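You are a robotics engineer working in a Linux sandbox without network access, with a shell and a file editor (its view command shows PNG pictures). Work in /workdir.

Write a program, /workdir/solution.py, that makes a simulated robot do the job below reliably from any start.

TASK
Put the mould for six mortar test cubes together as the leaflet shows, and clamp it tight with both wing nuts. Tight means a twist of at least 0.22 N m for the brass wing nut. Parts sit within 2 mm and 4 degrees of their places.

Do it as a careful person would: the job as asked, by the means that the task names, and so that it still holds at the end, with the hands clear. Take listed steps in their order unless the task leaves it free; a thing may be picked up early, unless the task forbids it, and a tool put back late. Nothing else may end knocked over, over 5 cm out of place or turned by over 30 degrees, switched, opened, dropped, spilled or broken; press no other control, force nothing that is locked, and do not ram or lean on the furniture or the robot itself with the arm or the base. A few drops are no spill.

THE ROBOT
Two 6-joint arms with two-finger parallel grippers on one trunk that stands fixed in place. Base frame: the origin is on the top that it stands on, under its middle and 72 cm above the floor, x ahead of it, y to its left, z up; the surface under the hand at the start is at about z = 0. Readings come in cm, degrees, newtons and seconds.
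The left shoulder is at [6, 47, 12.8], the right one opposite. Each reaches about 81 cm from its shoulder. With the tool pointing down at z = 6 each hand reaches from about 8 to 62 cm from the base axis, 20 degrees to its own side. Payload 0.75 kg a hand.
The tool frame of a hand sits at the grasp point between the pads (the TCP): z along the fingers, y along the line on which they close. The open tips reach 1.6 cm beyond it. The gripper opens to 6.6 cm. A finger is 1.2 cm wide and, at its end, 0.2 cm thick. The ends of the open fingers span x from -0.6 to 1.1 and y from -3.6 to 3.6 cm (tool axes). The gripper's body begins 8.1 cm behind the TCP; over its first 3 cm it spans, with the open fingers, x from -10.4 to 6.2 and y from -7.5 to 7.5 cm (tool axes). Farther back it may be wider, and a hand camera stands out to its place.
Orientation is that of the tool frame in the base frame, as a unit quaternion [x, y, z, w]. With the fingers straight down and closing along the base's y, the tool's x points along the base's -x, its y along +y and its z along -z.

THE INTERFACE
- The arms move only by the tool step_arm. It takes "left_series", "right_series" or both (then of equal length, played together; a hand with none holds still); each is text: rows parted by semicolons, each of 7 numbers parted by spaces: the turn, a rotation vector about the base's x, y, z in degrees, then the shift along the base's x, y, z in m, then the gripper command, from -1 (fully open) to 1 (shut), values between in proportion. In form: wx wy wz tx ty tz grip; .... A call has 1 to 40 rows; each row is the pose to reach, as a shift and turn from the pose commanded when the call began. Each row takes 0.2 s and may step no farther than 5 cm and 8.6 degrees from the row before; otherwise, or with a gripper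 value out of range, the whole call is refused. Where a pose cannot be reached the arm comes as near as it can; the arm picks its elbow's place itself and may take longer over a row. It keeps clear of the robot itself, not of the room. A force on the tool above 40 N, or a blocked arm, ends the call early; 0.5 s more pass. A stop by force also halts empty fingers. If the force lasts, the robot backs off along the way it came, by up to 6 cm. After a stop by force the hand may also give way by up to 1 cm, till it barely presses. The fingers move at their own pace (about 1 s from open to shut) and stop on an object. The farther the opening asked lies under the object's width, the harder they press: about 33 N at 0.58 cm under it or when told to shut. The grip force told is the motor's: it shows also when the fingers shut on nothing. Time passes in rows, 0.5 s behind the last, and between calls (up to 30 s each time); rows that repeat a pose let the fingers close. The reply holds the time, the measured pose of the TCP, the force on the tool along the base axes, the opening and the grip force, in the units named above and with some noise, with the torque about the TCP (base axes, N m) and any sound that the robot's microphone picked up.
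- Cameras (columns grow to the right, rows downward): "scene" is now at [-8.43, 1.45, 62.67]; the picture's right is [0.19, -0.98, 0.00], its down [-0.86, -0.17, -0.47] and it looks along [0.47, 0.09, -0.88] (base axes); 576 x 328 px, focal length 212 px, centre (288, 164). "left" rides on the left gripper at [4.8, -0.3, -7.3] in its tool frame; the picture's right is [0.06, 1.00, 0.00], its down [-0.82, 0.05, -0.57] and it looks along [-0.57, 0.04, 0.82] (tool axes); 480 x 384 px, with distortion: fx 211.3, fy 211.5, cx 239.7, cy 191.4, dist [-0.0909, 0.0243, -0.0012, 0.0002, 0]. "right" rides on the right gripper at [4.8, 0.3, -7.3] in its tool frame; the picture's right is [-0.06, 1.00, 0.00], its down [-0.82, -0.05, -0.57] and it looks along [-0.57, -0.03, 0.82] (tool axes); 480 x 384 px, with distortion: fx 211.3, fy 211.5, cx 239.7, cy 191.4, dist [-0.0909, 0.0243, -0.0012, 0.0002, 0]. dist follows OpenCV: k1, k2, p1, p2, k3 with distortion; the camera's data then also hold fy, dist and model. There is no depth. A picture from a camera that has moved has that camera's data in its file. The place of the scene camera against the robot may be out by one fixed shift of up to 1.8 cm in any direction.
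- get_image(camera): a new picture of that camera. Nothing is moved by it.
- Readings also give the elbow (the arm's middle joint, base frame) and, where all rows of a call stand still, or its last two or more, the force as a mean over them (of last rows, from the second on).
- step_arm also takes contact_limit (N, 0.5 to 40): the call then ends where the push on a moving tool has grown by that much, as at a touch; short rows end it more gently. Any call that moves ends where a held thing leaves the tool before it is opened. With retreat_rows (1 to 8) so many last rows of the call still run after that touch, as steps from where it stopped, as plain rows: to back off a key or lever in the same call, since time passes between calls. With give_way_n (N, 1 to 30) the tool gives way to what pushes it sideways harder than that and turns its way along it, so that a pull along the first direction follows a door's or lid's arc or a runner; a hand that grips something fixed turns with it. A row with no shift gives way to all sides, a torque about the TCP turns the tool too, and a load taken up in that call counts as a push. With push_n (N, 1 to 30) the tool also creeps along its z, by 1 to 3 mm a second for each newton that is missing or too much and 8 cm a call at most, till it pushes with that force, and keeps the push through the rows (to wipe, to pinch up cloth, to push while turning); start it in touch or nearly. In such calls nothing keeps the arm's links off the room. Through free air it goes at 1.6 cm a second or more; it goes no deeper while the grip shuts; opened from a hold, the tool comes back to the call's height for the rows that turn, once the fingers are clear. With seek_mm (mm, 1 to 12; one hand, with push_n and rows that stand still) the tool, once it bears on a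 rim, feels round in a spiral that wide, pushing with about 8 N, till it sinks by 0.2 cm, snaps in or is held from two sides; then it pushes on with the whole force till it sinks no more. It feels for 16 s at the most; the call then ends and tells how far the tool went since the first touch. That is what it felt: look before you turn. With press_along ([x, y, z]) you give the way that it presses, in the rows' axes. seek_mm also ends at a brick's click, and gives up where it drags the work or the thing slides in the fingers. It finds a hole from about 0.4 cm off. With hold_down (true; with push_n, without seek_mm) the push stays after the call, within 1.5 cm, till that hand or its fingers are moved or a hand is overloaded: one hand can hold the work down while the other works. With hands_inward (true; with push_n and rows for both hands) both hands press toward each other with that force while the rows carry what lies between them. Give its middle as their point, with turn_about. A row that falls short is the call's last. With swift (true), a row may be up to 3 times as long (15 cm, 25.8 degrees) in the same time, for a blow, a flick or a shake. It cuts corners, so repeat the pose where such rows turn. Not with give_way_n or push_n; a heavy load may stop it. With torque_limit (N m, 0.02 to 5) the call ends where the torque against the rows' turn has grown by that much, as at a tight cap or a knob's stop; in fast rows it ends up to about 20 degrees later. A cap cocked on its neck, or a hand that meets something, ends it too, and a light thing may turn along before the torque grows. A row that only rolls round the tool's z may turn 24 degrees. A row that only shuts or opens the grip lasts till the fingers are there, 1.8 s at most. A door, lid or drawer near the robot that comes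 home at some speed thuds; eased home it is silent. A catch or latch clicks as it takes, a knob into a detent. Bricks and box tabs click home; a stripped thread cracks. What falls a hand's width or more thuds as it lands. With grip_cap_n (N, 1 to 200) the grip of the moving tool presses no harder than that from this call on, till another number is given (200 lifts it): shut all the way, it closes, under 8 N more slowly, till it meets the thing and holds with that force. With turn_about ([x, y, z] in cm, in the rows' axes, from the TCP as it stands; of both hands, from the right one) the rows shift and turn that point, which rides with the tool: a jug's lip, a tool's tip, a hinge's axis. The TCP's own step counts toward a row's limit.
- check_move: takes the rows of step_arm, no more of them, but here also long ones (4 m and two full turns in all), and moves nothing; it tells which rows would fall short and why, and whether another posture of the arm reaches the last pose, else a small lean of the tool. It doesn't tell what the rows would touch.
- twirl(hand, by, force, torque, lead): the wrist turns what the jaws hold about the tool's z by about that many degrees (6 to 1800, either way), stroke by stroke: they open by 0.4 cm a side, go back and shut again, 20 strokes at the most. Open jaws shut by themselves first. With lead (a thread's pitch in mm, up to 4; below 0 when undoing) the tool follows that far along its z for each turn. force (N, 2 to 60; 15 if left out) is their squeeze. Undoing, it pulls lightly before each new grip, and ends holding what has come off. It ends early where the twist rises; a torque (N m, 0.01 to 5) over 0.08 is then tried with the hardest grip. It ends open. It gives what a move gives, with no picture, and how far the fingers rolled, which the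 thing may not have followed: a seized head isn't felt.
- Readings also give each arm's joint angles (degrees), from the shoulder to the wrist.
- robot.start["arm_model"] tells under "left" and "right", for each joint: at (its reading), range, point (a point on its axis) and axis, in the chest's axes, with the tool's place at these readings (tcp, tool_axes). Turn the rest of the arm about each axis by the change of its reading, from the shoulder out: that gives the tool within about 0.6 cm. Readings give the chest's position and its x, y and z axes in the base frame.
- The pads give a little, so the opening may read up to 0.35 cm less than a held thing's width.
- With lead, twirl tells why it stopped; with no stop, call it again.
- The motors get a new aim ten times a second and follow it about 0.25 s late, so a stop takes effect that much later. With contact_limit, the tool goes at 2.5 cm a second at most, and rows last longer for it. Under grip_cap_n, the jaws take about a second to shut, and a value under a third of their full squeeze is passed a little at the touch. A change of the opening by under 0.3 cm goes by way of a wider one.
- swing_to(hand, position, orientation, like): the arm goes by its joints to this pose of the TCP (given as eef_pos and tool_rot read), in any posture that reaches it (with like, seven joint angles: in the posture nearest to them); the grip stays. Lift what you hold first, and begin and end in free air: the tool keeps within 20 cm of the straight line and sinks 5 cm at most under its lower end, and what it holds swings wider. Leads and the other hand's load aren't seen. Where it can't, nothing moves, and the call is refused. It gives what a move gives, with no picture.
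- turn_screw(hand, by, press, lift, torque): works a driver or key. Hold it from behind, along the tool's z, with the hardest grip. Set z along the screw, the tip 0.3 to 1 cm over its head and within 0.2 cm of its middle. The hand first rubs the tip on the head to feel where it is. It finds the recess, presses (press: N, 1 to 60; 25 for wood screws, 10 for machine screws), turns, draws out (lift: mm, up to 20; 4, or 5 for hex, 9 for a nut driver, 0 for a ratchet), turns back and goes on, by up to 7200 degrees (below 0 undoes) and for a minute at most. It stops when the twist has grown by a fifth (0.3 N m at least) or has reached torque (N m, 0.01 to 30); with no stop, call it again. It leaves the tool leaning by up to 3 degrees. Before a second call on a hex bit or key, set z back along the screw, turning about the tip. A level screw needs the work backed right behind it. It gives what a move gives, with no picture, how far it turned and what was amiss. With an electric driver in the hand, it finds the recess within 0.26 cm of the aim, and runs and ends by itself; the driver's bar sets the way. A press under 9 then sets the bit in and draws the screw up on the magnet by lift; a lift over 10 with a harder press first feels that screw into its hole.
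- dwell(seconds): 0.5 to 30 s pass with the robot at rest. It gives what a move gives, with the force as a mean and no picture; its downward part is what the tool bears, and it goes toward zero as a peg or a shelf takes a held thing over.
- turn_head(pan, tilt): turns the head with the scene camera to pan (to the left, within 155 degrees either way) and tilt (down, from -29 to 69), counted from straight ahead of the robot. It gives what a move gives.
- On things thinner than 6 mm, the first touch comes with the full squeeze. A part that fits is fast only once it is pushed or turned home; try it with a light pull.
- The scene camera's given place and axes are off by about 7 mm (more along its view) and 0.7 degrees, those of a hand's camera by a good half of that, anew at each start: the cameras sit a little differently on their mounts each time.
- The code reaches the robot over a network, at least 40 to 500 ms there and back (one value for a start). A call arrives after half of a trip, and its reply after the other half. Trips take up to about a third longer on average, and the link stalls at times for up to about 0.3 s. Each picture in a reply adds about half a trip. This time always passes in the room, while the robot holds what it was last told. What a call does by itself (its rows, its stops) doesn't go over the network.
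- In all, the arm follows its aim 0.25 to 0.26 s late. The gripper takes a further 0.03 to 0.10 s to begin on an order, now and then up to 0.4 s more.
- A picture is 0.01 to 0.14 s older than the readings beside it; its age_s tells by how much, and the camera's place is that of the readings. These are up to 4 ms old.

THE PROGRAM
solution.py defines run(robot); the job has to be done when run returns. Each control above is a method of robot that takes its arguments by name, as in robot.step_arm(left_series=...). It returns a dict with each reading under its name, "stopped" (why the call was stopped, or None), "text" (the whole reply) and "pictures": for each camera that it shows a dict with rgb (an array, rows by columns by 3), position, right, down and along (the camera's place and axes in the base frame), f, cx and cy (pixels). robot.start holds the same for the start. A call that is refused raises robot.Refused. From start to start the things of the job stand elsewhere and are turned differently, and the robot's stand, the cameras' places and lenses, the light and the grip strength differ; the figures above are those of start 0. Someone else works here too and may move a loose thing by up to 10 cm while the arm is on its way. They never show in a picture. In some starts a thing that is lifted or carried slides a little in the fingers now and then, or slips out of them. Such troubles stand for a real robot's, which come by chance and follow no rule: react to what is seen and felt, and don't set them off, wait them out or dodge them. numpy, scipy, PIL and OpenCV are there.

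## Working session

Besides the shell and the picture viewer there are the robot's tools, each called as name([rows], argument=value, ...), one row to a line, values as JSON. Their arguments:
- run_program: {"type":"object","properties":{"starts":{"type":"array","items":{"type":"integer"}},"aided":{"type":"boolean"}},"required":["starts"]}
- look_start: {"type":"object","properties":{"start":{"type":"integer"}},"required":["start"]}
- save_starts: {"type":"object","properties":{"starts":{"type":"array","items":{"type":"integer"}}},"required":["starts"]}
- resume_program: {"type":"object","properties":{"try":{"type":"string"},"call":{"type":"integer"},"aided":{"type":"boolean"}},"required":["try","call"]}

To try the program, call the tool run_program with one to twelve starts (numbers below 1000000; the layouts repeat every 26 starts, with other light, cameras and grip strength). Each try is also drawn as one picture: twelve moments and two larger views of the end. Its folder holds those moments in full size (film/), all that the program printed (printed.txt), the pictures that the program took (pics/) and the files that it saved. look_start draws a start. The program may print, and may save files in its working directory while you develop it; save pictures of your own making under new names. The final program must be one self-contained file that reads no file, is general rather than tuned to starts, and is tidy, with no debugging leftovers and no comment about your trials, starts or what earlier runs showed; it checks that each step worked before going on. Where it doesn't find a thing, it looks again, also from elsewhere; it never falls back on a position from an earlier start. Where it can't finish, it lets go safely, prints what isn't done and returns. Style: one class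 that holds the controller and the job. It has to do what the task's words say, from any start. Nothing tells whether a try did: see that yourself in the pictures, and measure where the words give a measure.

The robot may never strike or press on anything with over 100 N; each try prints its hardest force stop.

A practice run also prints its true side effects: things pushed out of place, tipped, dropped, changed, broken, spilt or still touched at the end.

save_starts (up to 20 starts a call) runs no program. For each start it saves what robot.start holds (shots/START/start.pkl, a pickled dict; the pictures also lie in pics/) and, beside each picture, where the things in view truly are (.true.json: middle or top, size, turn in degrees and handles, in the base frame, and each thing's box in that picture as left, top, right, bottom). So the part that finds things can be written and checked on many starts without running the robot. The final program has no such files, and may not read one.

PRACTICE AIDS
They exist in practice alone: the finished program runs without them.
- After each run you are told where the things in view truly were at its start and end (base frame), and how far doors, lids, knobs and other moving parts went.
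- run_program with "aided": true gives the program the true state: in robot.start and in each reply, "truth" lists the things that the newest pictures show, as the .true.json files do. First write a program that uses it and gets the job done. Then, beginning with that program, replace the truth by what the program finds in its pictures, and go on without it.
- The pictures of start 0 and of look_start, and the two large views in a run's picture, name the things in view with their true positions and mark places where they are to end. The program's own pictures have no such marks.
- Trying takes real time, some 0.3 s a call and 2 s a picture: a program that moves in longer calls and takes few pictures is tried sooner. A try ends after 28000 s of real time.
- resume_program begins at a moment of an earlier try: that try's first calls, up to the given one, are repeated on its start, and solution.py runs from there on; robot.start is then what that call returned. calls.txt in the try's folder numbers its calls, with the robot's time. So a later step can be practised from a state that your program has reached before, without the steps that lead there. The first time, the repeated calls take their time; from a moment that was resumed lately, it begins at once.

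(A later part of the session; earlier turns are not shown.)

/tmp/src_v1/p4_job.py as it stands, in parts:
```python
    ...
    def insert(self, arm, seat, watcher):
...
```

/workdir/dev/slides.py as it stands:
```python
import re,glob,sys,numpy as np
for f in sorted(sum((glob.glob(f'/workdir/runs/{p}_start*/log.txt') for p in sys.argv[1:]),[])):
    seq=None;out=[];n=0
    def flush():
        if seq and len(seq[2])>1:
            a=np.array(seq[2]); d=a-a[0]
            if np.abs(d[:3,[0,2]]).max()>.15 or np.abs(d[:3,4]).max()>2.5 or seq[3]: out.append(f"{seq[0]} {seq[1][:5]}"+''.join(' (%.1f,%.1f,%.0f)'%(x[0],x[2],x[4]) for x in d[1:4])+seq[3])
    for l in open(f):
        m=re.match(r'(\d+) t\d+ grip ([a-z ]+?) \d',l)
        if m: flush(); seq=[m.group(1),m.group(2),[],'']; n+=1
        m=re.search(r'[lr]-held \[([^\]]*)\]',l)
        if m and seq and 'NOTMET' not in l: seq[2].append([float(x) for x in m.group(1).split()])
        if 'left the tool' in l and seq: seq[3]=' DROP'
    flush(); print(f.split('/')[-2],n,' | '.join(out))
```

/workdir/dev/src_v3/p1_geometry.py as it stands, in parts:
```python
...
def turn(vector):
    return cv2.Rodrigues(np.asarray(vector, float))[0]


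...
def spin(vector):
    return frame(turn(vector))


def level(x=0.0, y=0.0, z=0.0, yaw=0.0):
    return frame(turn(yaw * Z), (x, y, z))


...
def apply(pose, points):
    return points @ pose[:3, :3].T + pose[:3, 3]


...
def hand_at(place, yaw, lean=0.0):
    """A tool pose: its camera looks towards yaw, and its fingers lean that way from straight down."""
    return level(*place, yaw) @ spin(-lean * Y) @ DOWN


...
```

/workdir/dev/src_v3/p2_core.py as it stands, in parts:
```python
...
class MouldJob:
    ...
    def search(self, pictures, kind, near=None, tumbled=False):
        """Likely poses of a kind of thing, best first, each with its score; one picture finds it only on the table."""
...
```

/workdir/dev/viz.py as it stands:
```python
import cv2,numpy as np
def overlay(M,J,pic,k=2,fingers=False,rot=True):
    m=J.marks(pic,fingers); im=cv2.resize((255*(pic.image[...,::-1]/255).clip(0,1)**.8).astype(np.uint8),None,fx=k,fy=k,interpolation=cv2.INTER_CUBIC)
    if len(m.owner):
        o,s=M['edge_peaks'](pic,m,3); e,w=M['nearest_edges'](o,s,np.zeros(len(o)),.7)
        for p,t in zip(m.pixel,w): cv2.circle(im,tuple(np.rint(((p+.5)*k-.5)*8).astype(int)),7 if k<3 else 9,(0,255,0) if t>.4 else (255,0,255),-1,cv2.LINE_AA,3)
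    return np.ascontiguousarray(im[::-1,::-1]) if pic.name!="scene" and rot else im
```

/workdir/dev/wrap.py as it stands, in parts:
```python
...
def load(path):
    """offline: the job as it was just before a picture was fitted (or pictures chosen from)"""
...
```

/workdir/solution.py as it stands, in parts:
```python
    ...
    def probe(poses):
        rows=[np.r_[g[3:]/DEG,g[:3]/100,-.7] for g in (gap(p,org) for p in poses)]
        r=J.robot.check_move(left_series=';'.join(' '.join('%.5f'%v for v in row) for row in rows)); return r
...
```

```bash
cd /workdir; sed -n 331,700p src/p4_job.py
```

```text
    def set_down(self, hold):
        """Put the load on the table."""
        arm = hold.arm
        self.travel(arm, self.within_reach(arm, self.tool_for(arm, level(z=3) @ hold.pose)))
        self.check_load(arm)
        self.settle(arm, self.tool_for(arm, level(z=0.8) @ hold.pose), 0.3, 0.2)
        self.move(arm, self.tool_for(arm, level(z=-0.15) @ hold.pose), pace=0.3, pressing=True)
        self.let_go(arm, None, level(*(self.pose(arm.load) - hold.pose)[:2, 3]) @ hold.spot, ON_TABLE / 4)
        self.look(arm)

    def as_held(self, arm):
        """The arm's hold on its load as it is now."""
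        grip = arm.hold.grip
        grip = new_grip(inverse(self.pose(arm.load)) @ self.pose(arm), grip.width, grip.pad)
        return Record(thing=arm.load, arm=arm, grip=grip, cost=0, free=True)

    def put_aside(self, arm):
        """Set the load down at a free spot, or else where it was taken, and break off the present attempt."""
        thing, route = arm.load, self.aside(arm.load, [self.as_held(arm)])
        self.set_down(route[1] if route else Record(arm=arm, pose=thing.rested, spot=thing.rested))
        raise LookupError(f'the {thing.kind} was put down again')

    def hand_over(self, giver, taking):
        """Hold the load up for the other hand, and let that take it."""
        thing, taker = giver.load, taking.arm
        meeting = self.meeting(self.as_held(giver), taking, 0.1)
        if meeting is None:
            self.put_aside(giver)
        self.park(taker)
        self.set_fingers(taker, WIDE_OPEN)
        self.travel(giver, self.tool_for(giver, meeting))
        self.check_load(giver)
        tool = self.pose(thing) @ taking.grip.pose
        self.move(taker, frame(tool[:3, :3], self.pose(taker)[:3, 3] + 12 * Z), tool @ level(z=-16), tool @ level(z=-7))
        self.doubt(taker.wobble, 3 * WOBBLE)
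        self.look(taker, thing)
        taken = self.met(thing) and self.grasp(taking, -3.5 * tool[:3, 2])
        leaving = giver if taken else taker
        leaving.load = None
        self.set_fingers(leaving, giver.hold.grip.opening if taken else taking.grip.opening)
        self.move(leaving, self.pose(leaving) @ level(z=-4), pace=0.8)
        self.move(leaving, self.pose(leaving) @ level(z=-12))
        self.park(leaving)
        if not taken:
            self.put_aside(giver)
        self.check_load(taker)

    def fetch(self, thing, seats):
        """Get a thing into a hand that can bring it to one of the seats; tells the hold that it will have there."""
        for _ in range(4):
            start, end = self.route(thing, seats)
            self.note('plan', thing.kind, start.arm.name, tilt_of(start.pose @ start.grip.pose), start.grip.width, start.grip.cost,
                      end.arm.name, tilt_of(end.pose @ end.grip.pose), end.grip.width, end.grip.cost, end.seating, end.pose[:3, 3])
            self.take(start)
            if end.arm is not start.arm:
                self.hand_over(start.arm, end)
            if end.seating:
                return end
            self.set_down(end)
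        raise RuntimeError(f'the {thing.kind} cannot be taken so that it reaches its place')

    # ------------------------------------------------------------------------ seating things

    def over(self, arm, seat, height):
        """Where the tool must be for its load to be at a height over a seat on the plate."""
        return self.tool_for(arm, self.pose(self.plate) @ level(z=height) @ seat)

    def offset(self, thing, seat):
        """Shift and turn of a thing from its seat, in the seat's axes."""
        return gap(inverse(self.pose(self.plate) @ seat) @ self.pose(thing), SAME)

    def height_over(self, thing, seat):
        """How far the highest corner of a thing's foot is above its seat."""
        foot = box(thing.shape.low, thing.shape.high * (1, 1, 0))
        return apply(inverse(self.pose(self.plate) @ seat) @ self.pose(thing), foot)[:, 2].max()

    def watch(self, hold, seat):
        """Post the free arm at its own end of the mould, with its camera on a seat."""
        arm = self.other(hold.arm)
        yaw = -arm.side * 78 * DEG
        place = np.array([seat[0, 3], seat[1, 3] + 6 * arm.side * ('wall' in hold.thing.kind), 13])
        working = [part for rise in (0, 5) for part in hand_bodies(level(z=rise) @ seat @ hold.grip.pose, WIDE_OPEN)]
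        for distance in (20, 26, 32):
            pose = hand_at(place - distance * turn(yaw * Z) @ X, yaw, 25 * DEG)
            if room(hand_bodies(pose, WIDE_OPEN), working) > 1.4:
                break
        self.travel(arm, self.pose(self.plate) @ pose)
        self.set_fingers(arm, WIDE_OPEN)
        self.look(arm)

    def bring(self, hold, seat):
        """Carry the load over its seat and have the other hand's camera look on."""
        arm = hold.arm
        for _ in range(3):
            self.travel(arm, self.within_reach(arm, self.over(arm, seat, HANDLING[arm.load.kind].over)))
            if not self.check_load(arm):
                self.put_aside(arm)
            self.watch(hold, seat)
            if self.met(self.plate):
                return
            self.find_plate()
        raise RuntimeError('the base is not where it seems to be')

    def approach(self, arm, seat, height):
        """Bring the load down to a height over its seat in short steps, so that no joint turns round at the end."""
        self.move(arm, self.over(arm, seat, height + 1.3), pace=1.5)
        self.check_load(arm)
        self.look(self.other(arm))
        for rest in (0.7, 0.35, 0.1, 0, 0):
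            self.move(arm, self.over(arm, seat, height + rest), pace=0.3)
            if rest < 0.2 and self.miss(arm, self.over(arm, seat, height))[0] < 0.1:
                break
        self.note('offset', self.offset(arm.load, seat) / np.repeat([1, DEG], 3))

    def lower(self, arm, seat, height):
        """Press the load down towards a height over its seat, and look where it has got to."""
        self.move(arm, self.over(arm, seat, height), pace=0.25, pressing=True)
        self.doubt(self.plate.span, ON_TABLE / 60)
        self.check_load(arm)
        self.note('lowered', height, self.offset(arm.load, seat) / np.repeat([1, DEG], 3))

    def trial_seats(self, arm, seat):
        """The seat, then places round it; a blocked hand slides away from its shoulder, so all lie a little short."""
        inward = unit((apply(inverse(self.pose(self.plate)), arm.shoulder) - seat[:3, 3]) * (1, 1, 0))
        for along, across in ((6, 0), (6, 0), (16, 0), (6, 10), (6, -10), (-5, 0), (18, 10), (18, -10), (0, 0), (25, 0)):
            yield level(*(along * inward + across * np.cross(Z, inward)) / 100) @ seat

    def enter(self, arm, seat):
        """Get the load started in its seat."""
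        thing, how = arm.load, HANDLING[arm.load.kind]
        for trial in self.trial_seats(arm, seat):
            self.approach(arm, trial, how.enter + 0.3)
            self.lower(arm, trial, how.enter - 0.9)
            if self.height_over(thing, seat) < how.enter - 0.3:
                return
            self.note('BLOCKED')
        self.put_aside(arm)

    def push_home(self, arm, seat):
        """Take the load as deep into its seat as the fingers may go, and let go of it."""
        how, others = HANDLING[arm.load.kind], self.standing()
        free = (height for height in np.arange(how.release, how.enter - 1.0, 0.1)
                if room(hand_bodies(self.over(arm, seat, height), arm.hold.grip.opening), others) > 0.2)
        self.lower(arm, seat, next(free, how.enter - 1.0))
        self.let_go(arm, self.plate, seat, SEATED)

    def see_home(self, hold, seat):
        """Look whether a thing is down in its seat; where it sticks, push it on with the fingertips."""
        arm, thing, how = hold.arm, hold.thing, HANDLING[hold.thing.kind]
        for _ in range(4):
            self.expect([self.snap(self.other(arm)), self.snap(arm)], thing,
                        [level(z=height) @ seat for height in np.arange(0, how.enter, 0.35)], SEATED * (1, 1, 5, 1, 1, 1))
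            self.note('seated?', thing.kind, self.offset(thing, seat) / np.repeat([1, DEG], 3))
            if self.offset(thing, seat)[2] < 0.1 + how.enter / 30:
                return
            down = self.pose(self.plate) @ level(z=thing.shape.high[2] - how.height + 0.5) @ seat @ hold.grip.pose
            self.settle(arm, level(z=how.enter) @ down, 0.2, 0.5)
            self.set_fingers(arm, how.tamp)
            self.move(arm, level(z=-0.5) @ down, pace=0.4, pressing=True)
            self.move(arm, level(z=3) @ down, pace=1.0)
            self.set_fingers(arm, hold.grip.opening)
        raise RuntimeError(f'the {thing.kind} does not go down into its seat')

    # ------------------------------------------------------------------------ the wing nuts

    def unhand_nut(self, hold, seat, held):
        """Open the fingers round a nut that is on its stud, and look how it stands."""
        arm = hold.arm
        local = inverse(self.pose(self.plate)) @ self.pose(arm) @ held
        arm.load = None
        self.set_fingers(arm, hold.grip.opening)
        self.expect([self.snap(arm)], hold.thing, [level(*seat[:2, 3], local[2, 3], heading(local) + slip * DEG)
                                                   for slip in (0, 20, 40, 65, 90, -20, -40, -65)], ON_STUD)
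        self.note('nut', self.offset(hold.thing, seat) / np.repeat([1, DEG], 3))

    def grip_nut(self, arm, nut, grip):
        """Turn the open hand back to the start of a stroke and shut it on the nut; tells the nut's pose in it."""
        start = self.rolled(arm) + heading(self.pose(arm) @ DOWN) - heading(self.pose(nut) @ grip @ DOWN)
        self.roll(arm, STROKE_END - np.pi + wrap(2 * (start - STROKE_END)) / 2 - self.rolled(arm), 20 * DEG)
        self.look(arm)
        goals = [self.pose(nut) @ half @ grip for half in both_ways(0, 0, 0)]
        self.settle(arm, max(goals, key=lambda goal: goal[:3, 0] @ self.pose(arm)[:3, 0]), 0.15, 0.3)
        held = inverse(self.pose(arm)) @ self.pose(nut)
        self.set_fingers(arm, 0)
        return held

    def tighten(self, hold, seat):
        """Hold the hub, so that the fingers' edges bear on the wings, and turn till the twist is enough."""
        arm, twists = hold.arm, [0.0, 0.0]
        held = self.grip_nut(arm, hold.thing, level(yaw=np.pi / 2) @ HANDLING['nut'].usual[0].pose @ level(x=-PAD[0]))
        while len(twists) < 28 and min(twists[-2:]) < TIGHT_NM:
            if self.roll(arm, (4 if twists[-1] < TIGHT_NM else 0.5) * DEG, 4 * DEG):
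                break
            twists.append(-np.dot(self.reply[arm.name + '_wrist_torque'], self.pose(arm)[:3, 2]))
        self.note('twists', twists, arm.opening)
        self.take_aim(arm)
        self.unhand_nut(hold, seat, level(yaw=-38 * DEG) @ held)
        return min(twists[-2:]) >= TIGHT_NM

    def screw_down(self, hold, seat):
        """Run a nut down its stud by the tips of its wings, half a turn at a time, and tighten it."""
        arm, nut = hold.arm, hold.thing
        self.unhand_nut(hold, seat, inverse(self.pose(arm)) @ self.pose(nut))
        for _ in range(24):
            held = self.grip_nut(arm, nut, HANDLING['nut'].usual[0].pose)
            stopped = self.roll(arm, STROKE_END - self.rolled(arm), 8 * DEG, torque_limit=0.15)
            self.unhand_nut(hold, seat, held)
            if stopped and self.offset(nut, seat)[2] < 0.17 and self.tighten(hold, seat):
                self.move(arm, self.within_reach(arm, level(z=4) @ self.pose(arm)), pace=1.0)
                return
        raise RuntimeError('the wing nut does not get tight')

    # ------------------------------------------------------------------------ the steps

    def return_to(self, thing, seats):
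        """If a thing is already started in one of the seats, put an open hand over it and tell its hold there."""
        how = HANDLING[thing.kind]
        for seat in seats:
            offset = self.offset(thing, seat)
            turned = np.linalg.norm(offset[3:5] if thing.kind == 'nut' else offset[3:])
            if np.hypot(*offset[:2]) < 0.4 and offset[2] < how.enter and turned < 6 * DEG:
                holds = self.holds(thing, [self.pose(self.plate) @ seat], how.usual, -0.05, seating=True)
                for hold, in self.free_routes([hold] for hold in holds):
                    self.travel(hold.arm, level(z=how.enter + 1.5) @ hold.pose @ hold.grip.pose)
                    self.set_fingers(hold.arm, hold.grip.opening)
                    self.watch(hold, seat)
                    return hold
        return None

    def mount(self, thing, seats):
        """Put a thing into one of the seats and tell which; an attempt begins anew where the thing goes astray."""
        for _ in range(8):
            with suppress(LookupError):
                if thing.lost:
                    rested = [] if thing.rested is None else [thing.rested]
                    self.find(thing, rested + [self.pose(self.plate) @ seat for seat in seats])
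                hold = self.return_to(thing, seats) or self.fetch(thing, seats)
                seat = min(seats, key=lambda each: np.abs(self.pose(self.plate) @ each - hold.pose).sum())
                if hold.arm.load:
                    self.bring(hold, seat)
                    self.enter(hold.arm, seat)
                if thing.kind == 'nut':
                    self.screw_down(hold, seat)
                    return seat
                if hold.arm.load:
                    self.push_home(hold.arm, seat)
                self.see_home(hold, seat)
                return seat
        raise RuntimeError(f'the {thing.kind} goes astray again and again')

    def mount_all(self, things, seats):
        for thing in things:
            used = self.mount(thing, seats)
            seats = [seat for seat in seats if np.abs(seat - used)[:3, 3].max() > 1]

    def prepare(self):
        for arm in self.arms.values():
            self.take_aim(arm)
        self.survey()
        self.calibrate(self.right)
        self.park(self.right)
        self.calibrate(self.left)
        self.checkpoint('ready')

    def fit_walls(self):
        self.mount_all(self.all_of('middle wall'), both_ways(0, 0, PLATE_TOP))
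        self.mount_all(self.all_of('outer wall'), [level(-WALL_X, 0, PLATE_TOP), level(WALL_X, 0, PLATE_TOP, np.pi)])
        self.checkpoint('walls')

    def fit_partitions(self):
        """The rack's near row fills the mould's far row, and the other way round, so that each is within reach."""
        partitions = sorted(self.all_of('partition'), key=lambda thing: self.pose(thing)[0, 3])
        for x, row in ((WALL_X / 2, partitions[:4]), (-WALL_X / 2, partitions[4:])):
            self.mount_all(sorted(row, key=lambda thing: self.pose(thing)[1, 3]),
                           [seat for y in GROOVES for seat in both_ways(x, y, PLATE_TOP)])
        self.checkpoint('partitions')

    def fit_yokes(self):
        self.mount_all(self.all_of('yoke'), both_ways(0, -STUD_Y, YOKE_FOOT) + both_ways(0, STUD_Y, YOKE_FOOT))
        self.checkpoint('yokes')

    def fit_nuts(self):
        self.mount_all(self.all_of('nut'), both_ways(0, -STUD_Y, NUT_FOOT) + both_ways(0, STUD_Y, NUT_FOOT))

    def withdraw(self):
        """Put down whatever is still held, open the hands and take them clear of the mould."""
        troubles = LookupError, RuntimeError, self.robot.Refused
        for arm in self.arms.values():
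            with suppress(*troubles):
                if arm.load:
                    self.put_aside(arm)
            with suppress(*troubles):
                if not arm.load:
                    self.set_fingers(arm, WIDE_OPEN)
                    self.park(arm)

    def run(self):
        steps = [('finding the parts', self.prepare), ('the walls', self.fit_walls),
                 ('the partitions', self.fit_partitions), ('the yokes', self.fit_yokes), ('the wing nuts', self.fit_nuts)]
        try:
            while steps:
                steps[0][1]()
                steps.pop(0)
            print('The mould is put together and both wing nuts are tight.')
        except (RuntimeError, self.robot.Refused) as trouble:
            print(f'Stopped, as {trouble}. Not done: {", ".join(name for name, _ in steps)}.')
        self.withdraw()


def run(robot):
    MouldJob(robot).run()
```

```bash
cd /workdir; cat dev/wrap.py; cat dev/mock.py; cat /tmp/m.py; cat dev/lg.sh dev/ed.py; cat solution.py; ls runs | tail -20; df -h /workdir | tail -1
```

```text
"""dev-only: builds the program from src/, adds logging, overlays, checkpoints"""
import os
os.environ['OMP_NUM_THREADS']=os.environ['OPENBLAS_NUM_THREADS']='1'
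import sys,pickle,time,glob,traceback,copy
sys.path.insert(0,'/workdir/dev')
SRC=''.join(open(f).read() for f in sorted(glob.glob('/workdir/src/p*.py')))
exec(compile(SRC,'built.py','exec'))
from viz import overlay
cv2.setNumThreads(1)
np.set_printoptions(precision=2,suppress=True,linewidth=250,floatmode='fixed')
D6=np.repeat([1,DEG],3)
ALL={**SHAPES,'f1':FINGERS[1],'f-1':FINGERS[-1],'gripper':GRIPPER,'trunk':TRUNK}; IDS={id(v):k for k,v in ALL.items()}
class P(pickle.Pickler):
    def persistent_id(s,o):
        if id(o) in IDS: return IDS[id(o)]
        if isinstance(o,np.ndarray) and o.dtype==np.float32 and o.ndim==3: return 'image'
class U(pickle.Unpickler):
    def persistent_load(s,k): return ALL.get(k)
def save(o,f): P(open(f,'wb')).dump(o)
def unsave(f): return U(open(f,'rb')).load()
class Proxy:
    def __init__(s,r): s.r=r; s.n=0; s.start=r.start; s.Refused=r.Refused; s.last=None; s.truth=r.start.get('truth')
    def __getattr__(s,k):
        def f(**kw):
            s.n+=1; o=getattr(s.r,k)(**kw); s.last=o; s.truth=o.get('truth') or s.truth; return o
        return f
def upgrade(s):
    for t in s.things:
        t.shape=SHAPES[t.kind]; t.__dict__.setdefault('rested',None)
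    for a in s.arms.values(): a.__dict__.setdefault('hold',None)
class Dev(MouldJob):
    SKIP=('robot','log','reply','drops')
    drops=()
    def __init__(s,robot,resume=None):
        open('built.py','w').write(SRC); os.makedirs('ov',exist_ok=True); s.log=open('log.txt','w',buffering=1); p=Proxy(robot)
        if resume:
            d=unsave(resume); d=d[0] if isinstance(d,tuple) else d; p.n=d.pop('calls'); s.__dict__.update(d); s.robot=p; s.reply=robot.start; upgrade(s)
            p.start=dict(p.start); p.start['head pan, tilt']=getattr(s,'head',None) or p.start['head pan, tilt']
        else: super().__init__(p); s.head=robot.start['head pan, tilt']
    def note(s,*a): print(s.robot.n,'t%.0f'%s.reply.get('clock',0),*[('%.2f'%x if isinstance(x,float) else str(np.array(x)).replace('\n','') if isinstance(x,list) else x) for x in a],file=s.log)
    def dump(s): return dict({k:v for k,v in s.__dict__.items() if k not in s.SKIP and not callable(v)},calls=s.robot.n)
    def checkpoint(s,label):
        s.send(s.left,[s.left.aim]*2)
        save(s.dump(),f'{label}.pkl'); s.note('CHECKPOINT',label)
    def play(s,arm,path,**k):
        if arm.load and path and s.drops and s.drops[0][0]==arm.load.kind and not k.get('pressing'):
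            # dev only: open the fingers after some cm of path, as a stand-in for a slip
            pts=np.array([forward(arm,q)[0][:3,3] for q in [arm.joints]+path]); d=np.cumsum(np.linalg.norm(np.diff(pts,axis=0),axis=1))
            if d[-1]>=s.drops[0][1]:
                n=int(np.searchsorted(d,s.drops[0][1]))+1; how=s.drops.pop(0); super().play(arm,path[:n]); s.note('INDUCED DROP',how,s.pose(arm)[:3,3])
                t=arm.load; arm.load=None
                if len(how)>2: s.move(arm,level(*how[2][:3])@about(s.pose(t)[:3,3],np.radians(how[2][3:]))@s.pose(arm))
                s.set_fingers(arm,min(6.6,arm.hold.grip.width+.8)); s.send(arm,[arm.aim]*3); s.set_fingers(arm,0); s.lose(t)
            s.drops[0][1]-=d[-1]
        o=super().play(arm,path,**k)
        if path:
            r=s.reply; s.note(' mv',arm.name[0],len(path),'P' if k.get('pressing') else '','at',s.pose(arm)[:3,3],'err',gap(forward(arm,arm.joints)[0],forward(arm,path[-1])[0])/D6,'dq',(arm.joints-path[-1])/DEG,'F',r[arm.name+'_contact_force'],o or '')
        return o
    def read(s,reply):
        super().read(reply)
        if hasattr(s,'things') and reply.get('text') and any(w in reply['text'] for w in('sound','short','heard','thud','click')): s.note('TEXT',[l for l in reply['text'].split('\n') if any(w in l for w in('sound','short','heard','thud','click'))].__repr__()[:400])
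    def lose(s,t):
        s.note('LOST',t.kind,t.number,s.pose(t)[:3,3],[f.name for f in traceback.extract_stack()[-6:-1]],s.reply.get('stopped')); print(s.robot.n,'lost',t.kind,traceback.extract_stack()[-2].name); super().lose(t)
    def snap(s,arm=None):
        p=super().snap(arm); p.name=arm.name if arm else 'scene'; p.n=s.robot.n; p.rgb=cv2.imencode('.png',s.robot.last['pictures'][p.name]['rgb'])[1]; return p
    def sup(s): return ' '.join('%s%d:%.0f/%d'%(t.kind[:2],t.number,100*s.seen.support[t.number],s.seen.shown[t.number]) for t in s.things if s.seen.shown[t.number]>=12)
    def fit(s,pic,thing=None,with_fingers=False):
        if getattr(s,'choosing',0): return super().fit(pic,thing,with_fingers)
        t0=time.process_time(); T0=s.locate_camera(pic)[0]
        save((s.dump(),pic,thing,with_fingers,s.robot.truth),f'ov/{pic.n:04d}.pkl')
        super().fit(pic,thing,with_fingers)
        held=[f'{a.name[0]}-held {s.state[a.load.span]/D6}' for a in s.arms.values() if a.load]
        s.note(' see',pic.name[0],'%.1fs'%(time.process_time()-t0),'jump',gap(s.locate_camera(pic)[0],T0)/D6,s.sup(),*held,'NOTMET' if thing and not s.met(thing) else '')
        cv2.imwrite(f'ov/{pic.n:04d}.jpg',overlay(globals(),s,pic,2,with_fingers),[1,88])
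    def choose(s,pics,thing,parent,poses,spread):
        save((s.dump(),pics,thing,(parent,poses,spread),s.robot.truth),f'ov/{pics[-1].n:04d}c.pkl'); t0=time.process_time()
        s.choosing=1; super().choose(pics,thing,parent,poses,spread); s.choosing=0
        s.note(' chose','%.1fs'%(time.process_time()-t0),s.sup())
        for pic in pics: cv2.imwrite(f'ov/{pic.n:04d}.jpg',overlay(globals(),s,pic,2),[1,88])
def go(robot,fn,resume=None,drops=()):
    J=Dev(robot,resume); J.drops=[list(d) for d in drops]
    try: fn(J)
    except Exception: print(" < ".join(f.name for f in traceback.extract_tb(sys.exc_info()[2])[::-1]),repr(sys.exc_info()[1])); J.note('EXC',traceback.format_exc())
    print('end call',J.robot.n,'t%.0f'%J.reply['clock'],'cpu%.0f'%time.process_time())
def load(path):
    """offline: the job as it was just before a picture was fitted (or pictures chosen from)"""
    o=unsave(path); J=MouldJob.__new__(MouldJob); J.__dict__.update(o[0]); J.note=print; J.truth=o[-1]; upgrade(J); pic=o[1]
    if isinstance(pic,dict):
        pic=Record(**pic); pic.arm=J.arms.get(pic.arm); pic.error=J.scene_error; pic.subject=None; pic.name=pic.arm.name if pic.arm else 'scene'
        pic.hands=[part for each in J.arms.values() if each is not pic.arm for part in J.hand(each)]
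    for p in pic if isinstance(pic,list) else [pic]: p.image=cv2.GaussianBlur(cv2.imdecode(p.rgb,1).astype(np.float32),(0,0),0.6)
    return (J,pic)+tuple(o[2:-1])
"""offline: ideal kinematics, no pictures; catches plain bugs and reach problems"""
import sys,json; sys.path.insert(0,'/workdir/dev')
from wrap import *
K={'mould base':'plate','outer mould wall':'outer wall','middle mould wall':'middle wall','mould yoke':'yoke','brass wing nut':'nut'}
class Bot:
    Refused=ValueError
    def __init__(s,n): s.start=pickle.load(open(f'/workdir/shots/{n}/start.pkl','rb')); s.r=dict(s.start); s.n=0; s.pics=0; s.t=0; s.tr=json.load(open(f'/workdir/shots/{n}/pics/000_scene.true.json'))['things']; s.warn=set()
    def swing_to(s,**kw): return dict(s.r)
    turn_head=swing_to
    def step_arm(s,**kw):
        J=s.J; s.n+=1
        for name,arm in J.arms.items():
            if name+'_series' not in kw: continue
            if not hasattr(arm,'q'): arm.q=arm.joints.copy()
            rows=np.array([r.split() for r in kw[name+'_series'].split(';')],float); assert len(rows)<=40; T0=last=forward(arm,arm.q)[0]; s.t+=.2*len(rows)+.9
            for r in rows:
                T=frame(turn(r[:3]*DEG)@T0[:3,:3],T0[:3,3]+100*r[3:6]); g=gap(T,last); last=T
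                assert np.linalg.norm(g[:3])<5 and (np.linalg.norm(g[3:])<8.6*DEG or np.linalg.norm(np.cross(g[3:],T[:3,2]))<.01),g
                arm.q=backward(arm,T,arm.q); w=sys._getframe(2); st=[]
                while w: st.append(w.f_code.co_name); w=w.f_back
                st='/'.join(x for x in st[::-1] if x not in('play','move','<module>','job','run'))
                if J.excess(arm,T)>.8: s.warn.add(f'reach {name} {st}')
                if (arm.q<arm.limits[:,0]+.04).any() or (arm.q>arm.limits[:,1]-.04).any(): s.warn.add(f'limit {name} {np.flatnonzero((arm.q<arm.limits[:,0]+.04)|(arm.q>arm.limits[:,1]-.04))} {st}')
                if abs(arm.q[4])<.2: s.warn.add(f'singular {name} {st}')
            T=forward(arm,arm.q)[0]; op=3.3*(1-rows[-1,6])
            if rows[-1,6]==1 and getattr(J,'want',None): op=J.want-.15
            s.r.update({name+'_eef_pos':T[:3,3],name+'_tool_rot':Rotation.from_matrix(T[:3,:3]).as_quat(),name+'_joint angles':np.insert(arm.q/DEG,2,0),name+'_opening':op})
        return dict(s.r)
class M(MouldJob):
    def note(s,*a):
        if a[0]=='plan': s.plans.append(a[2][0]+'%.0f'%a[3]+('*' if a[5] else '')+('/'+a[6][0] if a[6]!=a[2] else '')+('%+.0f'%a[7] if abs(a[7]-a[3])>1 else '')+('*' if a[9] and a[6]!=a[2] else '')+('' if a[10] else '>%.0f,%.0f'%tuple(a[11][:2])))
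    def checkpoint(s,l): pass
    def snap(s,arm=None): s.robot.pics+=1; s.robot.t+=1; return Record(arm=arm) if arm else s.pic0
    def new_arm(s,*a):
        r=super().new_arm(*a); r.sag=r.sag*0; return r
    def fit(s,*a,**k): s.seen=Record(support=np.ones(40),shown=np.full(40,100))
    def faces_away(s,w,p): return False
    def grasp(s,hold,back): s.want=hold.grip.width; return super().grasp(hold,back)
    def lose(s,t): raise RuntimeError('lost '+t.kind+sys._getframe(1).f_code.co_name)
    def search(s,p,kind,*a,**k):
        tr=s.robot.tr
        if kind=='rack': return [(1,level(*np.mean([a['centre'][:2] for a in tr if 'partition' in a['name']],0)))]
        return [(1,level(*a['centre'][:2],0,wrap(2*(a['yaw']+(0 if kind=='nut' else 90))*DEG)/2)) for a in tr if K.get(a['name'])==kind]
def make(n):
    DEAD_BAND[:]=1e-5
    b=Bot(n); J=M(b); b.J=J; J.plans=[]; b.get_image=lambda camera:b.start; J.pic0=MouldJob.snap(J); J.pic0.image[:]=np.median(J.pic0.image[200:215,200:380].reshape(-1,3),0); J.pic0.table=chroma(J.pic0.image[0,0])
    return b,J
if __name__=='__main__':
    for n in eval(sys.argv[1]):
        b,J=make(n); t0=time.process_time()
        try: exec(sys.argv[2])
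        except RuntimeError as e: b.warn.add('ERR '+str(e))
        print(n,'c%d'%b.n,'t%.0f'%b.t,'cpu%.0f'%(time.process_time()-t0),' '.join(J.plans),*sorted(b.warn),sep=' | ')
J.screw_down=lambda hold,seat: J.let_go(hold.arm,J.plate,seat,SEATED)
J.prepare(); J.fit_walls(); J.fit_partitions(); J.fit_yokes(); J.fit_nuts(); J.withdraw()
#!/bin/bash
# lg.sh RUN FROM TO : compact log
awk -v a=$2 -v b=$3 '$1+0>=a && $1+0<=b' /workdir/runs/$1/log.txt | sed -E 's/ dq \[[^]]*\]//; s/ [0-9.]+s jump \[[^]]*\]//; s/ +/ /g; s/\[ /[/g; s/([ [-])0\./\1./g' | cut -c1-${4:-210}
def sub(f,*pairs):
    p='/workdir/src/'+f; import glob; p=glob.glob(p+'*')[0]; s=open(p).read()
    for a,b in zip(pairs[::2],pairs[1::2]):
        assert s.count(a)==1,(s.count(a),a); s=s.replace(a,b)
    open(p,'w').write(s)
def method(f,name,new):
    """replace a whole method or function (up to the next def / section) by new text"""
    import glob,re; p=glob.glob('/workdir/src/'+f+'*')[0]; s=open(p).read()
    m=re.search(r'^( *)(@staticmethod\n *)?def '+name+r'\(',s,re.M); ind=m.group(1)
    n=re.compile(r'^ {0,%d}(@|def |# ---|class |[A-Z_]+.* = )'%len(ind),re.M).search(s,m.end())
    open(p,'w').write(s[:m.start()]+(new.strip('\n')+('\n\n' if ind else '\n\n\n') if new else '')+(s[n.start():] if n else ''))
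import sys; sys.path.insert(0,'/workdir/dev')
from wrap import *
import re
def job(J):
    a=J.left; J.take_aim(a); J.move(a,hand_at((28,30,20),-40*DEG)); out=[]
    org=forward(a,a.aim)[0]
    def probe(poses):
        rows=[np.r_[g[3:]/DEG,g[:3]/100,-.7] for g in (gap(p,org) for p in poses)]
        r=J.robot.check_move(left_series=';'.join(' '.join('%.5f'%v for v in row) for row in rows)); return r
    for centre,bears in ((a.shoulder*(1,1,0),(-100,-60,-20)),(np.zeros(3),(10,60))):
      for b in bears:
        u=turn(b*DEG*Z)@X
        for z in (2.5,8):
          for lean in (0,-15,-30):
            res=[]
            for rel in (0,45,90,135,-45,-90,-135) if centre.any() else (0,-45,-90,-135,-170,45):
                def P(r): return level(*(centre+u*r+z*Z))@spin(-lean*DEG*np.cross(Z,u))@hand_at((0,0,0),(b*bool(centre.any())+rel)*DEG)
                rs=np.arange(24,5,-.6); pre=line(a,org,P(24),100)[::6][-6:]
                r=probe(pre+[P(x) for x in rs]); m=re.search(r'row (\d+): ([^;]*);',r['text'])
                k=int(m.group(1))-1-len(pre) if m else None
                res.append('%.1f%s'%(rs[k],m.group(2)[-4:][0]) if m and k>=0 else '-' if not m else 'pre'); out.append((centre,b,z,lean,rel,res[-1],r['text']))
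            print(b,z,lean,*res)
    print({k:v for k,v in r.items() if k!='text'}.keys(), r['text'][:500]); pickle.dump(out,open('probe.pkl','wb'))
def run(robot): go(robot,job)
021_start12
021_start13
021_start15
021_start16
021_start17
021_start2
021_start3
021_start6
021_start7
021_start9
022_start2
023_start1
023_start12
023_start13
023_start15
023_start16
023_start17
023_start3
023_start9
024_start15
/dev/vda        252G  5.1G   77G   7% /
```

```bash
cd /workdir; cat > /tmp/a.py <<'E'
import json,numpy as np
for n in range(26):
    tr=json.load(open(f'shots/{n}/pics/000_scene.true.json'))['things']
    o=[]
    for a in tr:
        c=np.array(a['centre']); 
        if 'partition' in a['name']: continue
        d=min(np.hypot(c[0]-6,c[1]-47),np.hypot(c[0]-6,c[1]+47))
        if d<23: o.append('%s (%.0f,%.0f) d%.1f rel%.0f'%(a['name'].split()[-1],c[0],c[1],d,(a['yaw']-np.degrees(np.arctan2(c[1]-47*np.sign(c[1]),c[0]-6))+90)%180-90))
    print(n,*o,sep=' | ')
E
python3 /tmp/a.py; cat runs/024_start15/printed.txt | cut -c1-200 | head -40; grep -n "LOST\|chosen\|plan\|EXC" runs/023_start17/log.txt | cut -c1-200 | head -50
```

```text
0 | wall (24,33) d22.3 rel-57 | yoke (16,-33) d17.5 rel30 | nut (12,34) d14.0 rel-55
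1 | yoke (21,-36) d18.4 rel51 | yoke (25,-48) d19.2 rel80
2
3 | yoke (21,-38) d17.2 rel55
4 | nut (12,26) d21.8 rel-0 | nut (21,41) d16.2 rel75
5 | yoke (25,-46) d18.7 rel63
6 | nut (12,26) d21.8 rel-20
7
8 | wall (23,35) d20.7 rel-56 | yoke (24,-38) d19.9 rel55 | nut (7,27) d19.8 rel-0
9 | wall (22,33) d21.3 rel-49 | yoke (22,-48) d15.9 rel-73 | nut (12,28) d20.4 rel-48
10
11 | wall (28,40) d22.8 rel-77 | nut (18,28) d22.3 rel-33 | nut (20,34) d19.5 rel-66
12
13 | yoke (26,-43) d20.7 rel74
14 | yoke (25,-47) d19.4 rel-63 | nut (16,27) d22.0 rel-40
15 | wall (25,47) d19.3 rel89 | yoke (18,-31) d20.0 rel73 | nut (4,31) d16.1 rel33
16 | wall (24,38) d19.5 rel-72 | yoke (22,-32) d21.8 rel39 | nut (10,25) d21.9 rel-32
17 | nut (14,31) d18.0 rel-8 | nut (9,24) d22.9 rel-17
18 | nut (14,30) d19.1 rel-52
19 | wall (23,37) d19.8 rel-62 | nut (11,27) d21.1 rel-13
20 | yoke (26,-37) d21.8 rel76
21
22
23
24 | wall (26,40) d21.6 rel-66 | yoke (21,-36) d18.6 rel35 | nut (19,29) d22.4 rel-46 | nut (19,40) d14.2 rel88
25 | yoke (25,-44) d19.2 rel78
-100 2.5 0 13.2b 16.2b 16.8b 16.8b 16.8b 16.8b pre
-100 2.5 -15 11.4b 14.4b 15.6b 15.0b 15.6b 15.6b pre
-100 2.5 -30 11.4b 13.8b 14.4b 13.8b 14.4b 14.4b pre
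-100 8 0 12.0b 13.8b 15.0b 14.4b 15.0b 15.6b pre
-100 8 -15 12.0b 13.8b 15.0b 13.8b 14.4b 15.0b pre
-100 8 -30 12.0b 13.8b 14.4b 13.8b 14.4b 14.4b pre
-60 2.5 0 13.2b 16.8b 16.8b 15.6b 15.6b 16.8b 16.8b
-60 2.5 -15 12.0b 15.6b 15.0b 13.8b 13.8b 15.6b 15.0b
-60 2.5 -30 11.4b 13.8b 14.4b 12.6b 13.2b 14.4b 13.8b
-60 8 0 12.0b 14.4b 15.0b 12.6b 13.2b 15.0b 14.4b
-60 8 -15 12.0b 14.4b 14.4b 12.6b 13.2b 14.4b 13.8b
-60 8 -30 12.6b 14.4b 14.4b 12.6b 13.2b 14.4b 13.8b
-20 2.5 0 13.2b 16.2b 16.8b 16.8b 17.4b 16.8b 16.2b
-20 2.5 -15 12.0b 14.4b 15.6b 15.6b 15.6b 15.6b 14.4b
-20 2.5 -30 11.4b 13.8b 15.0b 13.8b 14.4b 14.4b 13.2b
-20 8 0 12.0b 13.8b 15.0b 14.4b 15.0b 15.0b 13.8b
-20 8 -15 12.0b 13.8b 15.0b 13.8b 14.4b 15.0b 13.2b
-20 8 -30 12.6b 13.8b 15.0b 14.4b 14.4b 14.4b 13.2b
10 2.5 0 7.2b 9.6b 10.2b 7.8b 11.4b 7.8b
10 2.5 -15 24.0  pre 24.0  pre pre 24.0 
10 2.5 -30 5.4b 8.4b 8.4b 6.6b - 7.2b
10 8 0 24.0  24.0  24.0  pre 24.0  24.0 
10 8 -15 24.0  pre 24.0  pre pre 24.0 
10 8 -30 22.8  22.8  22.8  22.8  22.8  22.8 
60 2.5 0 10.2b 10.2b 7.2b 12.0b 9.0b 7.2b
60 2.5 -15 9.0b 9.0b 6.6b 8.4b 8.4b 6.0b
60 2.5 -30 8.4b 8.4b 6.6b 5.4b 7.8b 6.0b
60 8 0 7.2b 7.8b - 10.8b 6.6b 6.0b
60 8 -15 6.6b 6.6b - 7.2b 5.4b -
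60 8 -30 6.6b 6.6b - - 5.4b -
dict_keys(['stopped', 'every row is in reach', 'truth', 'pictures']) every row is in reach
end call 200 t4 cpu6
22:26 t90 plan middle wall left 0.01 1.20 0.00 left 0.02 1.20 0.00 True [25.42 10.27  1.01]
54:55 t138 plan outer wall left 0.06 1.20 0.00 left 0.02 1.20 0.00 True [19.42 11.29  1.00]
89:87 t192 plan outer wall left 0.01 1.20 0.00 left 0.02 1.20 0.00 True [31.65  9.28  1.00]
106:109 t248 LOST outer wall 12 [31.74  9.06  4.56] ['approach' 'move' 'play' 'play' 'send'] None
122:124 t281 chosen True 0.89 [-0.99 -0.17 -0.01 31.66  0.17 -0.99  0.00  9.24 -0.01  0.00  1.00  1.02]
130:131 t302 plan partition right 0.11 5.50 0.00 right 0.03 5.50 0.00 True [27.21  1.50  1.01]
169:167 t374 plan partition right 15.35 5.50 0.00 right 14.99 5.50 0.00 True [28.14  7.04  1.01]
204:198 t430 plan partition left 24.07 5.50 0.00 left 24.01 5.50 0.00 True [29.05 12.57  1.01]
240:230 t491 plan partition left 12.27 5.50 0.00 left 12.02 5.50 0.00 True [29.97 18.07  1.01]
277:263 t550 plan partition right 0.05 5.50 0.00 right 0.09 5.50 0.00 True [21.13  2.51  1.03]
313:295 t616 plan partition right 12.46 5.50 0.00 right 11.98 5.50 0.00 True [22.05  8.06  1.02]
351:329 t695 plan partition right 26.95 5.50 0.00 right 26.99 5.50 0.00 True [22.93 13.58  1.02]
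467:420 t864 plan partition left 24.09 5.50 0.00 left 24.01 5.50 0.00 True [23.85 19.09  1.03]
502:451 t925 plan yoke right 0.04 2.40 0.00 right 0.03 2.40 0.00 True [23.80 -0.33  5.23]
535:482 t976 plan yoke right 0.06 2.40 0.00 right 0.00 2.40 0.00 False [ 12.00 -14.00   0.00]
547:497 t1006 LOST yoke 14 [ 33.66 -37.54  10.15] ['travel' 'move' 'play' 'play' 'send'] None
561:509 t1034 chosen True 0.89 [  0.98  -0.19  -0.01  33.69   0.19   0.98   0.00 -38.43   0.00  -0.00   1.00   0.02]
563:510 t1034 plan yoke right 0.34 2.40 0.00 right 0.00 2.40 0.00 False [ 12.00 -14.00   0.00]
580:529 t1089 plan yoke left 20.00 2.40 0.00 left 19.96 2.40 0.00 True [27.33 20.98  5.22]
615:564 t1161 plan nut left 0.14 4.00 0.00 left 0.04 4.00 0.00 True [27.36 20.97  7.02]
709:701 t1484 plan nut left 0.06 4.00 0.00 left 0.06 4.00 0.00 True [23.85 -0.36  7.03]
```

```bash
cd /workdir; grep -n "plan yoke" runs/023_start9/log.txt | cut -c1-150; n=$(grep "plan yoke" runs/023_start9/log.txt | tail -1 | cut -d' ' -f1); dev/lg.sh 023_start9 $n $((n+32)) 190
```

```text
426:389 t886 plan yoke right 0.01 2.40 0.00 right 0.01 2.40 0.00 True [ 18.11 -10.93   5.20]
389 t886 CHECKPOINT partitions
389 t886 plan yoke right .01 2.40 .00 right .01 2.40 .00 True [18.11 -10.93 5.20]
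391 t898 mv r 48 at [22.32 -47.49 7.48] err [.14 -.02 .25 .08 -.80 -.14] F [.50 -.90 8.10] 
392 t898 see r yo13:89/125 yo14:86/65 
394 t902 mv r 7 at [22.28 -47.33 4.20] err [.09 .10 -.01 -.14 .01 -.05] F [.20 1.30 7.70] 
395 t902 see r yo13:89/132 yo14:88/14 
396 t905 mv r 7 at [22.29 -47.43 2.57] err [.08 .00 .04 .18 -.18 -.00] F [1.40 .80 8.00] 
397 t905 see r yo13:89/133 
398 t907 mv r 2 at [22.28 -47.44 2.48] err [.07 -.01 .04 .20 -.25 -.01] F [1.90 .50 8.00] 
399 t908 grip yoke 2.36 [.08 .02 .03 .12 .30 -.01]
400 t908 see r yo13:89/114 r-held [-.08 .01 -.05 -.04 -.17 -.10] 
401 t911 mv r 7 at [22.17 -47.53 4.76] err [-.05 -.11 .14 -.24 -1.10 .02] F [1.60 -4.20 -18.80] 
402 t911 see r yo13:89/118 yo14:87/16 r-held [-.08 .01 -.05 .01 -5.65 -.02] 
403 t918 mv r 25 at [18.48 -11.13 10.41] err [-.04 -.16 -.79 -1.30 .25 -.01] F [1.80 2.50 3.70] 
404 t918 see r pl0:82/19 pa3:69/24 pa4:66/35 pa6:81/46 pa7:65/93 pa8:65/56 mi10:81/161 ou11:64/141 yo13:17/120 r-held [-.08 .01 -.05 .01 -5.65 -.02] NOTMET
405 t918 see r pl0:85/66 pa3:62/25 pa4:63/32 pa6:79/46 pa7:63/93 pa8:60/50 mi10:77/166 ou11:58/188 yo13:72/137 r-held [-.16 -.05 .56 .64 -46.65 .23] 
406 t939 mv l 11 at [16.22 9.09 12.21] err [.03 .09 -.79 .93 .57 .18] F [-3.00 12.50 -2.40] 
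407 t939 see l pl0:69/107 pa5:86/26 pa7:90/12 pa8:80/28 pa9:85/77 mi10:84/146 ou11:89/133 ou12:86/154 yo13:22/64 yo14:89/19 r-held [-.16 -.05 .56 .64 -46.65 .23] 
408 t943 mv r 11 at [19.91 -11.36 10.68] err [.42 -.27 -.64 -.83 -.78 .04] F [-8.20 -13.40 -4.70] 
409 t943 see r pa6:72/32 pa7:68/29 pa8:53/58 mi10:77/99 ou11:53/171 yo13:16/149 r-held [-.16 -.05 .56 .64 -46.65 .23] NOTMET
410 t943 see r pl0:68/12 pa6:76/28 pa7:72/28 pa8:53/55 mi10:78/83 ou11:54/177 yo13:53/118 r-held [-.16 -.05 .56 .64 -46.65 .23] NOTMET
411 t943 see l pl0:70/105 pa5:81/26 pa7:90/12 pa8:80/28 pa9:88/78 mi10:83/147 ou11:43/128 ou12:85/158 yo13:26/85 r-held [-.16 -.05 .56 .64 -46.65 .23] 
412 t963 mv r 6 at [19.73 -11.06 10.98] err [.24 .04 .25 .25 -.50 -.01] F [12.50 10.40 -4.30] 
413 t965 mv r 7 at [19.86 -11.10 10.79] err [.36 -.01 .41 .37 -.03 -.46] F [12.30 .50 12.50] 
414 t968 mv r 7 at [20.07 -11.19 10.31] err [.57 -.10 .18 .44 .13 -.91] F [14.70 -1.20 10.90] 
415 t970 mv r 7 at [20.18 -11.21 9.98] err [.68 -.12 -.05 .15 -.26 -1.13] F [20.10 3.70 10.90] 
416 t972 mv r 7 at [20.17 -11.22 9.98] err [.67 -.13 -.05 .20 -.26 -1.04] F [23.90 4.00 4.20] 
416 t972 offset [.70 -.02 2.34 .22 -.24 -1.04]
417 t975 mv r 10 P at [20.02 -11.19 9.79] err [.53 -.09 .96 .78 -.41 -.57] F [27.60 -1.80 24.60] 
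418 t975 see r pl0:50/34 pa4:83/14 pa6:74/34 pa7:67/34 pa8:61/60 mi10:78/110 ou11:49/186 yo13:61/124 r-held [-.16 -.05 .56 .64 -46.65 .23] NOTMET
419 t975 see r pl0:50/17 pa4:84/13 pa6:82/34 pa7:64/40 pa8:59/61 mi10:77/108 ou11:46/186 yo13:71/125 r-held [-.40 -.01 -.01 .51 -69.01 .28] 
419 t975 lowered 1.20 [1.44 .12 2.18 .63 -22.74 -1.11]
419 t975 BLOCKED
420 t997 mv r 8 at [18.60 -10.93 10.77] err [-.59 .16 .00 -.07 .57 .64] F [.30 -11.60 6.30] 
421 t997 see r pa2:0/24 ou11:72/130 yo13:7/126 r-held [-.40 -.01 -.01 .51 -69.01 .28] NOTMET
```

```bash
cd /workdir; cat > /tmp/a.py <<'E'
import sys; sys.path.insert(0,'dev')
from wrap import *
out=pickle.load(open('runs/024_start15/probe.pkl','rb'))
D=[(c,b,z,lean,rel,float(r[:-1])) for c,b,z,lean,rel,r,t in out if c.any() and r[-1]=='b']
def P(c,b,z,lean,rel,r):
    u=turn(b*DEG*Z)@X
    return level(*(c+u*r+z*Z))@spin(-lean*DEG*np.cross(Z,u))@hand_at((0,0,0),(b+rel)*DEG)
def test(pts,R):
    res=[]
    for c,b,z,lean,rel,r in D:
        T=P(c,b,z,lean,rel,r+.6); p=apply(T,pts); res.append((np.hypot(*(p[:,:2]-c[:2]).T)-R(p[:,2])).min())
    return np.array(res)
r=test(GRIPPER.cloud,lambda z:0*z); print('grip',r.min(),r.mean(),r.max())
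for key,i in (('z',2),('lean',3),('rel',4)):
    for v in sorted(set(d[i] for d in D)):
        m=np.array([d[i]==v for d in D]); print(key,v,r[m].min().round(1),r[m].mean().round(1),r[m].max().round(1))
from scipy.optimize import differential_evolution
Ts=np.array([level(*-c)@P(c,b,z,lean,rel,r+.6) for c,b,z,lean,rel,r in D])
def f(x):
    p=np.array([(x[0],x[1],-x[2],1),(x[0],-x[1],-x[2],1),(x[3],0,-x[4],1),(-x[6],0,-x[7],1)]); q=np.einsum('nij,kj->nki',Ts,p)
    d=(np.hypot(q[...,0],q[...,1])+x[5]*np.minimum(q[...,2],20)).min(1); return d
o=differential_evolution(lambda x:f(x).max()-f(x).mean(),[(-3,6),(5,12),(5,16),(4,9),(5,14),(0,.5),(4,11),(7,15)],seed=1,maxiter=200); print(o.x,o.fun,f(o.x).min(),f(o.x).max())
E
python3 /tmp/a.py
```

```text
grip 4.214117214523417 9.458162587309781 13.154811904186873
z 2.5 6.6 9.9 13.2
z 8 4.2 9.0 13.2
lean -30 9.5 11.4 13.2
lean -15 6.6 9.2 11.1
lean 0 4.2 7.8 10.0
rel -135 7.2 10.0 11.9
rel -90 8.1 10.8 12.6
rel -45 4.2 8.2 10.7
rel 0 6.4 8.7 11.3
rel 45 4.8 8.1 10.7
rel 90 8.1 10.8 13.2
rel 135 6.1 9.9 12.5
[ 0.01  5.00  5.01  4.00 10.25  0.00  4.59  8.14] 2.0490675938180143 8.620184552898719 14.89375789790055
```

```bash
cd /workdir; for r in 023_start13 023_start3; do python3 - <<E
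import re,collections
T=collections.Counter();N=collections.Counter();kind='prep'
for l in open('runs/$r/log.txt'):
    m=re.search(r' plan (\w+)',l)
    if m: kind=m.group(1)
    m=re.search(r'(see \w|chose) ([\d.]+)s',l)
    if m:
        t=float(m.group(2)); k=(kind,m.group(1)[:3],'slow' if t>1.5 else 'fast'); T[k]+=t;N[k]+=1
print({k:(N[k],round(v)) for k,v in T.items()},sum(T.values()))
E
tail -1 runs/$r/printed.txt; done; cat dev/viz.py | head -30; python3 dev/slides.py 023 | tail -30
```

```text
{('prep', 'see', 'fast'): (4, 2), ('prep', 'see', 'slow'): (5, 35), ('middle', 'see', 'fast'): (11, 5), ('middle', 'cho', 'fast'): (1, 1), ('outer', 'see', 'fast'): (22, 9), ('outer', 'cho', 'fast'): (2, 2), ('partition', 'see', 'slow'): (16, 127), ('partition', 'see', 'fast'): (75, 41), ('partition', 'cho', 'fast'): (8, 8), ('yoke', 'see', 'fast'): (29, 11), ('yoke', 'see', 'slow'): (1, 6), ('yoke', 'cho', 'fast'): (2, 2), ('nut', 'see', 'fast'): (55, 30), ('nut', 'cho', 'fast'): (29, 19)} 297.5
end call 791 t1830 cpu385
{('prep', 'see', 'fast'): (6, 4), ('prep', 'see', 'slow'): (3, 20), ('middle', 'see', 'fast'): (11, 5), ('middle', 'cho', 'fast'): (1, 1), ('outer', 'see', 'fast'): (22, 10), ('outer', 'cho', 'fast'): (2, 2), ('partition', 'see', 'slow'): (15, 94), ('partition', 'see', 'fast'): (82, 43), ('partition', 'cho', 'fast'): (12, 10), ('partition', 'cho', 'slow'): (4, 50), ('yoke', 'see', 'fast'): (30, 13), ('yoke', 'cho', 'fast'): (2, 2), ('nut', 'see', 'fast'): (47, 27), ('nut', 'cho', 'fast'): (29, 20)} 299.70000000000005
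end call 800 t1944 cpu387
import cv2,numpy as np
def overlay(M,J,pic,k=2,fingers=False,rot=True):
    m=J.marks(pic,fingers); im=cv2.resize((255*(pic.image[...,::-1]/255).clip(0,1)**.8).astype(np.uint8),None,fx=k,fy=k,interpolation=cv2.INTER_CUBIC)
    if len(m.owner):
        o,s=M['edge_peaks'](pic,m,3); e,w=M['nearest_edges'](o,s,np.zeros(len(o)),.7)
        for p,t in zip(m.pixel,w): cv2.circle(im,tuple(np.rint(((p+.5)*k-.5)*8).astype(int)),7 if k<3 else 9,(0,255,0) if t>.4 else (255,0,255),-1,cv2.LINE_AA,3)
    return np.ascontiguousarray(im[::-1,::-1]) if pic.name!="scene" and rot else im
023_start1 17 169 parti (0.2,0.5,1) (0.1,1.2,-0) (0.1,1.2,0) | 457 yoke (0.0,-0.0,-0) (0.1,0.2,0) (0.1,0.2,-0) | 509 nut (0.0,-0.0,-0) (0.0,0.3,-0) (-0.0,0.3,0)
023_start12 18 72 outer (0.0,0.0,-0) (0.0,0.3,0) (0.0,0.4,0) | 229 parti (-0.0,0.1,1) (0.1,0.2,-0) (0.1,0.2,-0) | 359 parti (-0.0,0.0,0) (0.2,0.6,0) (0.2,0.6,0)
023_start13 17 39 middl (-0.0,0.0,-0) (0.0,0.2,0) (0.0,0.2,0) | 227 parti (0.1,-0.0,4) (0.0,-0.0,-0) (0.0,-0.0,-0) | 258 parti (0.0,-0.1,-1) (0.0,0.3,-1) (0.0,0.3,-1) | 330 parti (-0.0,0.0,0) (0.0,0.4,-0) (0.0,0.4,-0) | 493 nut (0.0,-0.0,0) (0.0,0.4,0) (-0.0,0.4,1)
023_start15 23 167 parti (0.2,0.3,1) (0.6,0.7,-2) (0.6,0.7,-1) | 458 yoke (0.0,0.0,-0) (0.0,0.2,0)
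023_start16 14 432 yoke (0.0,-0.0,0) (0.0,0.2,0)
023_start17 17 99 outer (0.0,-0.0,0) (0.0,-0.0,0) (0.0,-0.0,0) DROP | 338 parti (-0.1,0.1,4) (-0.0,0.0,-1) (-0.0,0.0,-1) | 429 parti (0.0,-0.0,-3) (0.1,0.3,1) (0.1,0.3,1)
023_start3 16 431 yoke (0.0,0.0,-4) (-0.0,-0.0,-11) (0.0,-0.1,-11)
023_start9 12 196 parti (0.1,0.0,5) (-0.0,0.1,-1) (-0.0,0.1,-1) | 226 parti (0.0,-0.0,0) (0.1,-0.1,-4) (0.1,-0.1,-4) | 287 parti (-0.1,0.0,-3) (-0.0,-0.0,-4) (-0.0,-0.0,-4) | 350 parti (-0.1,0.1,5) (-0.0,0.1,-0) (-0.0,0.0,-0) | 399 yoke (0.0,0.0,-5) (-0.1,0.6,-46) (-0.1,0.6,-46)
```

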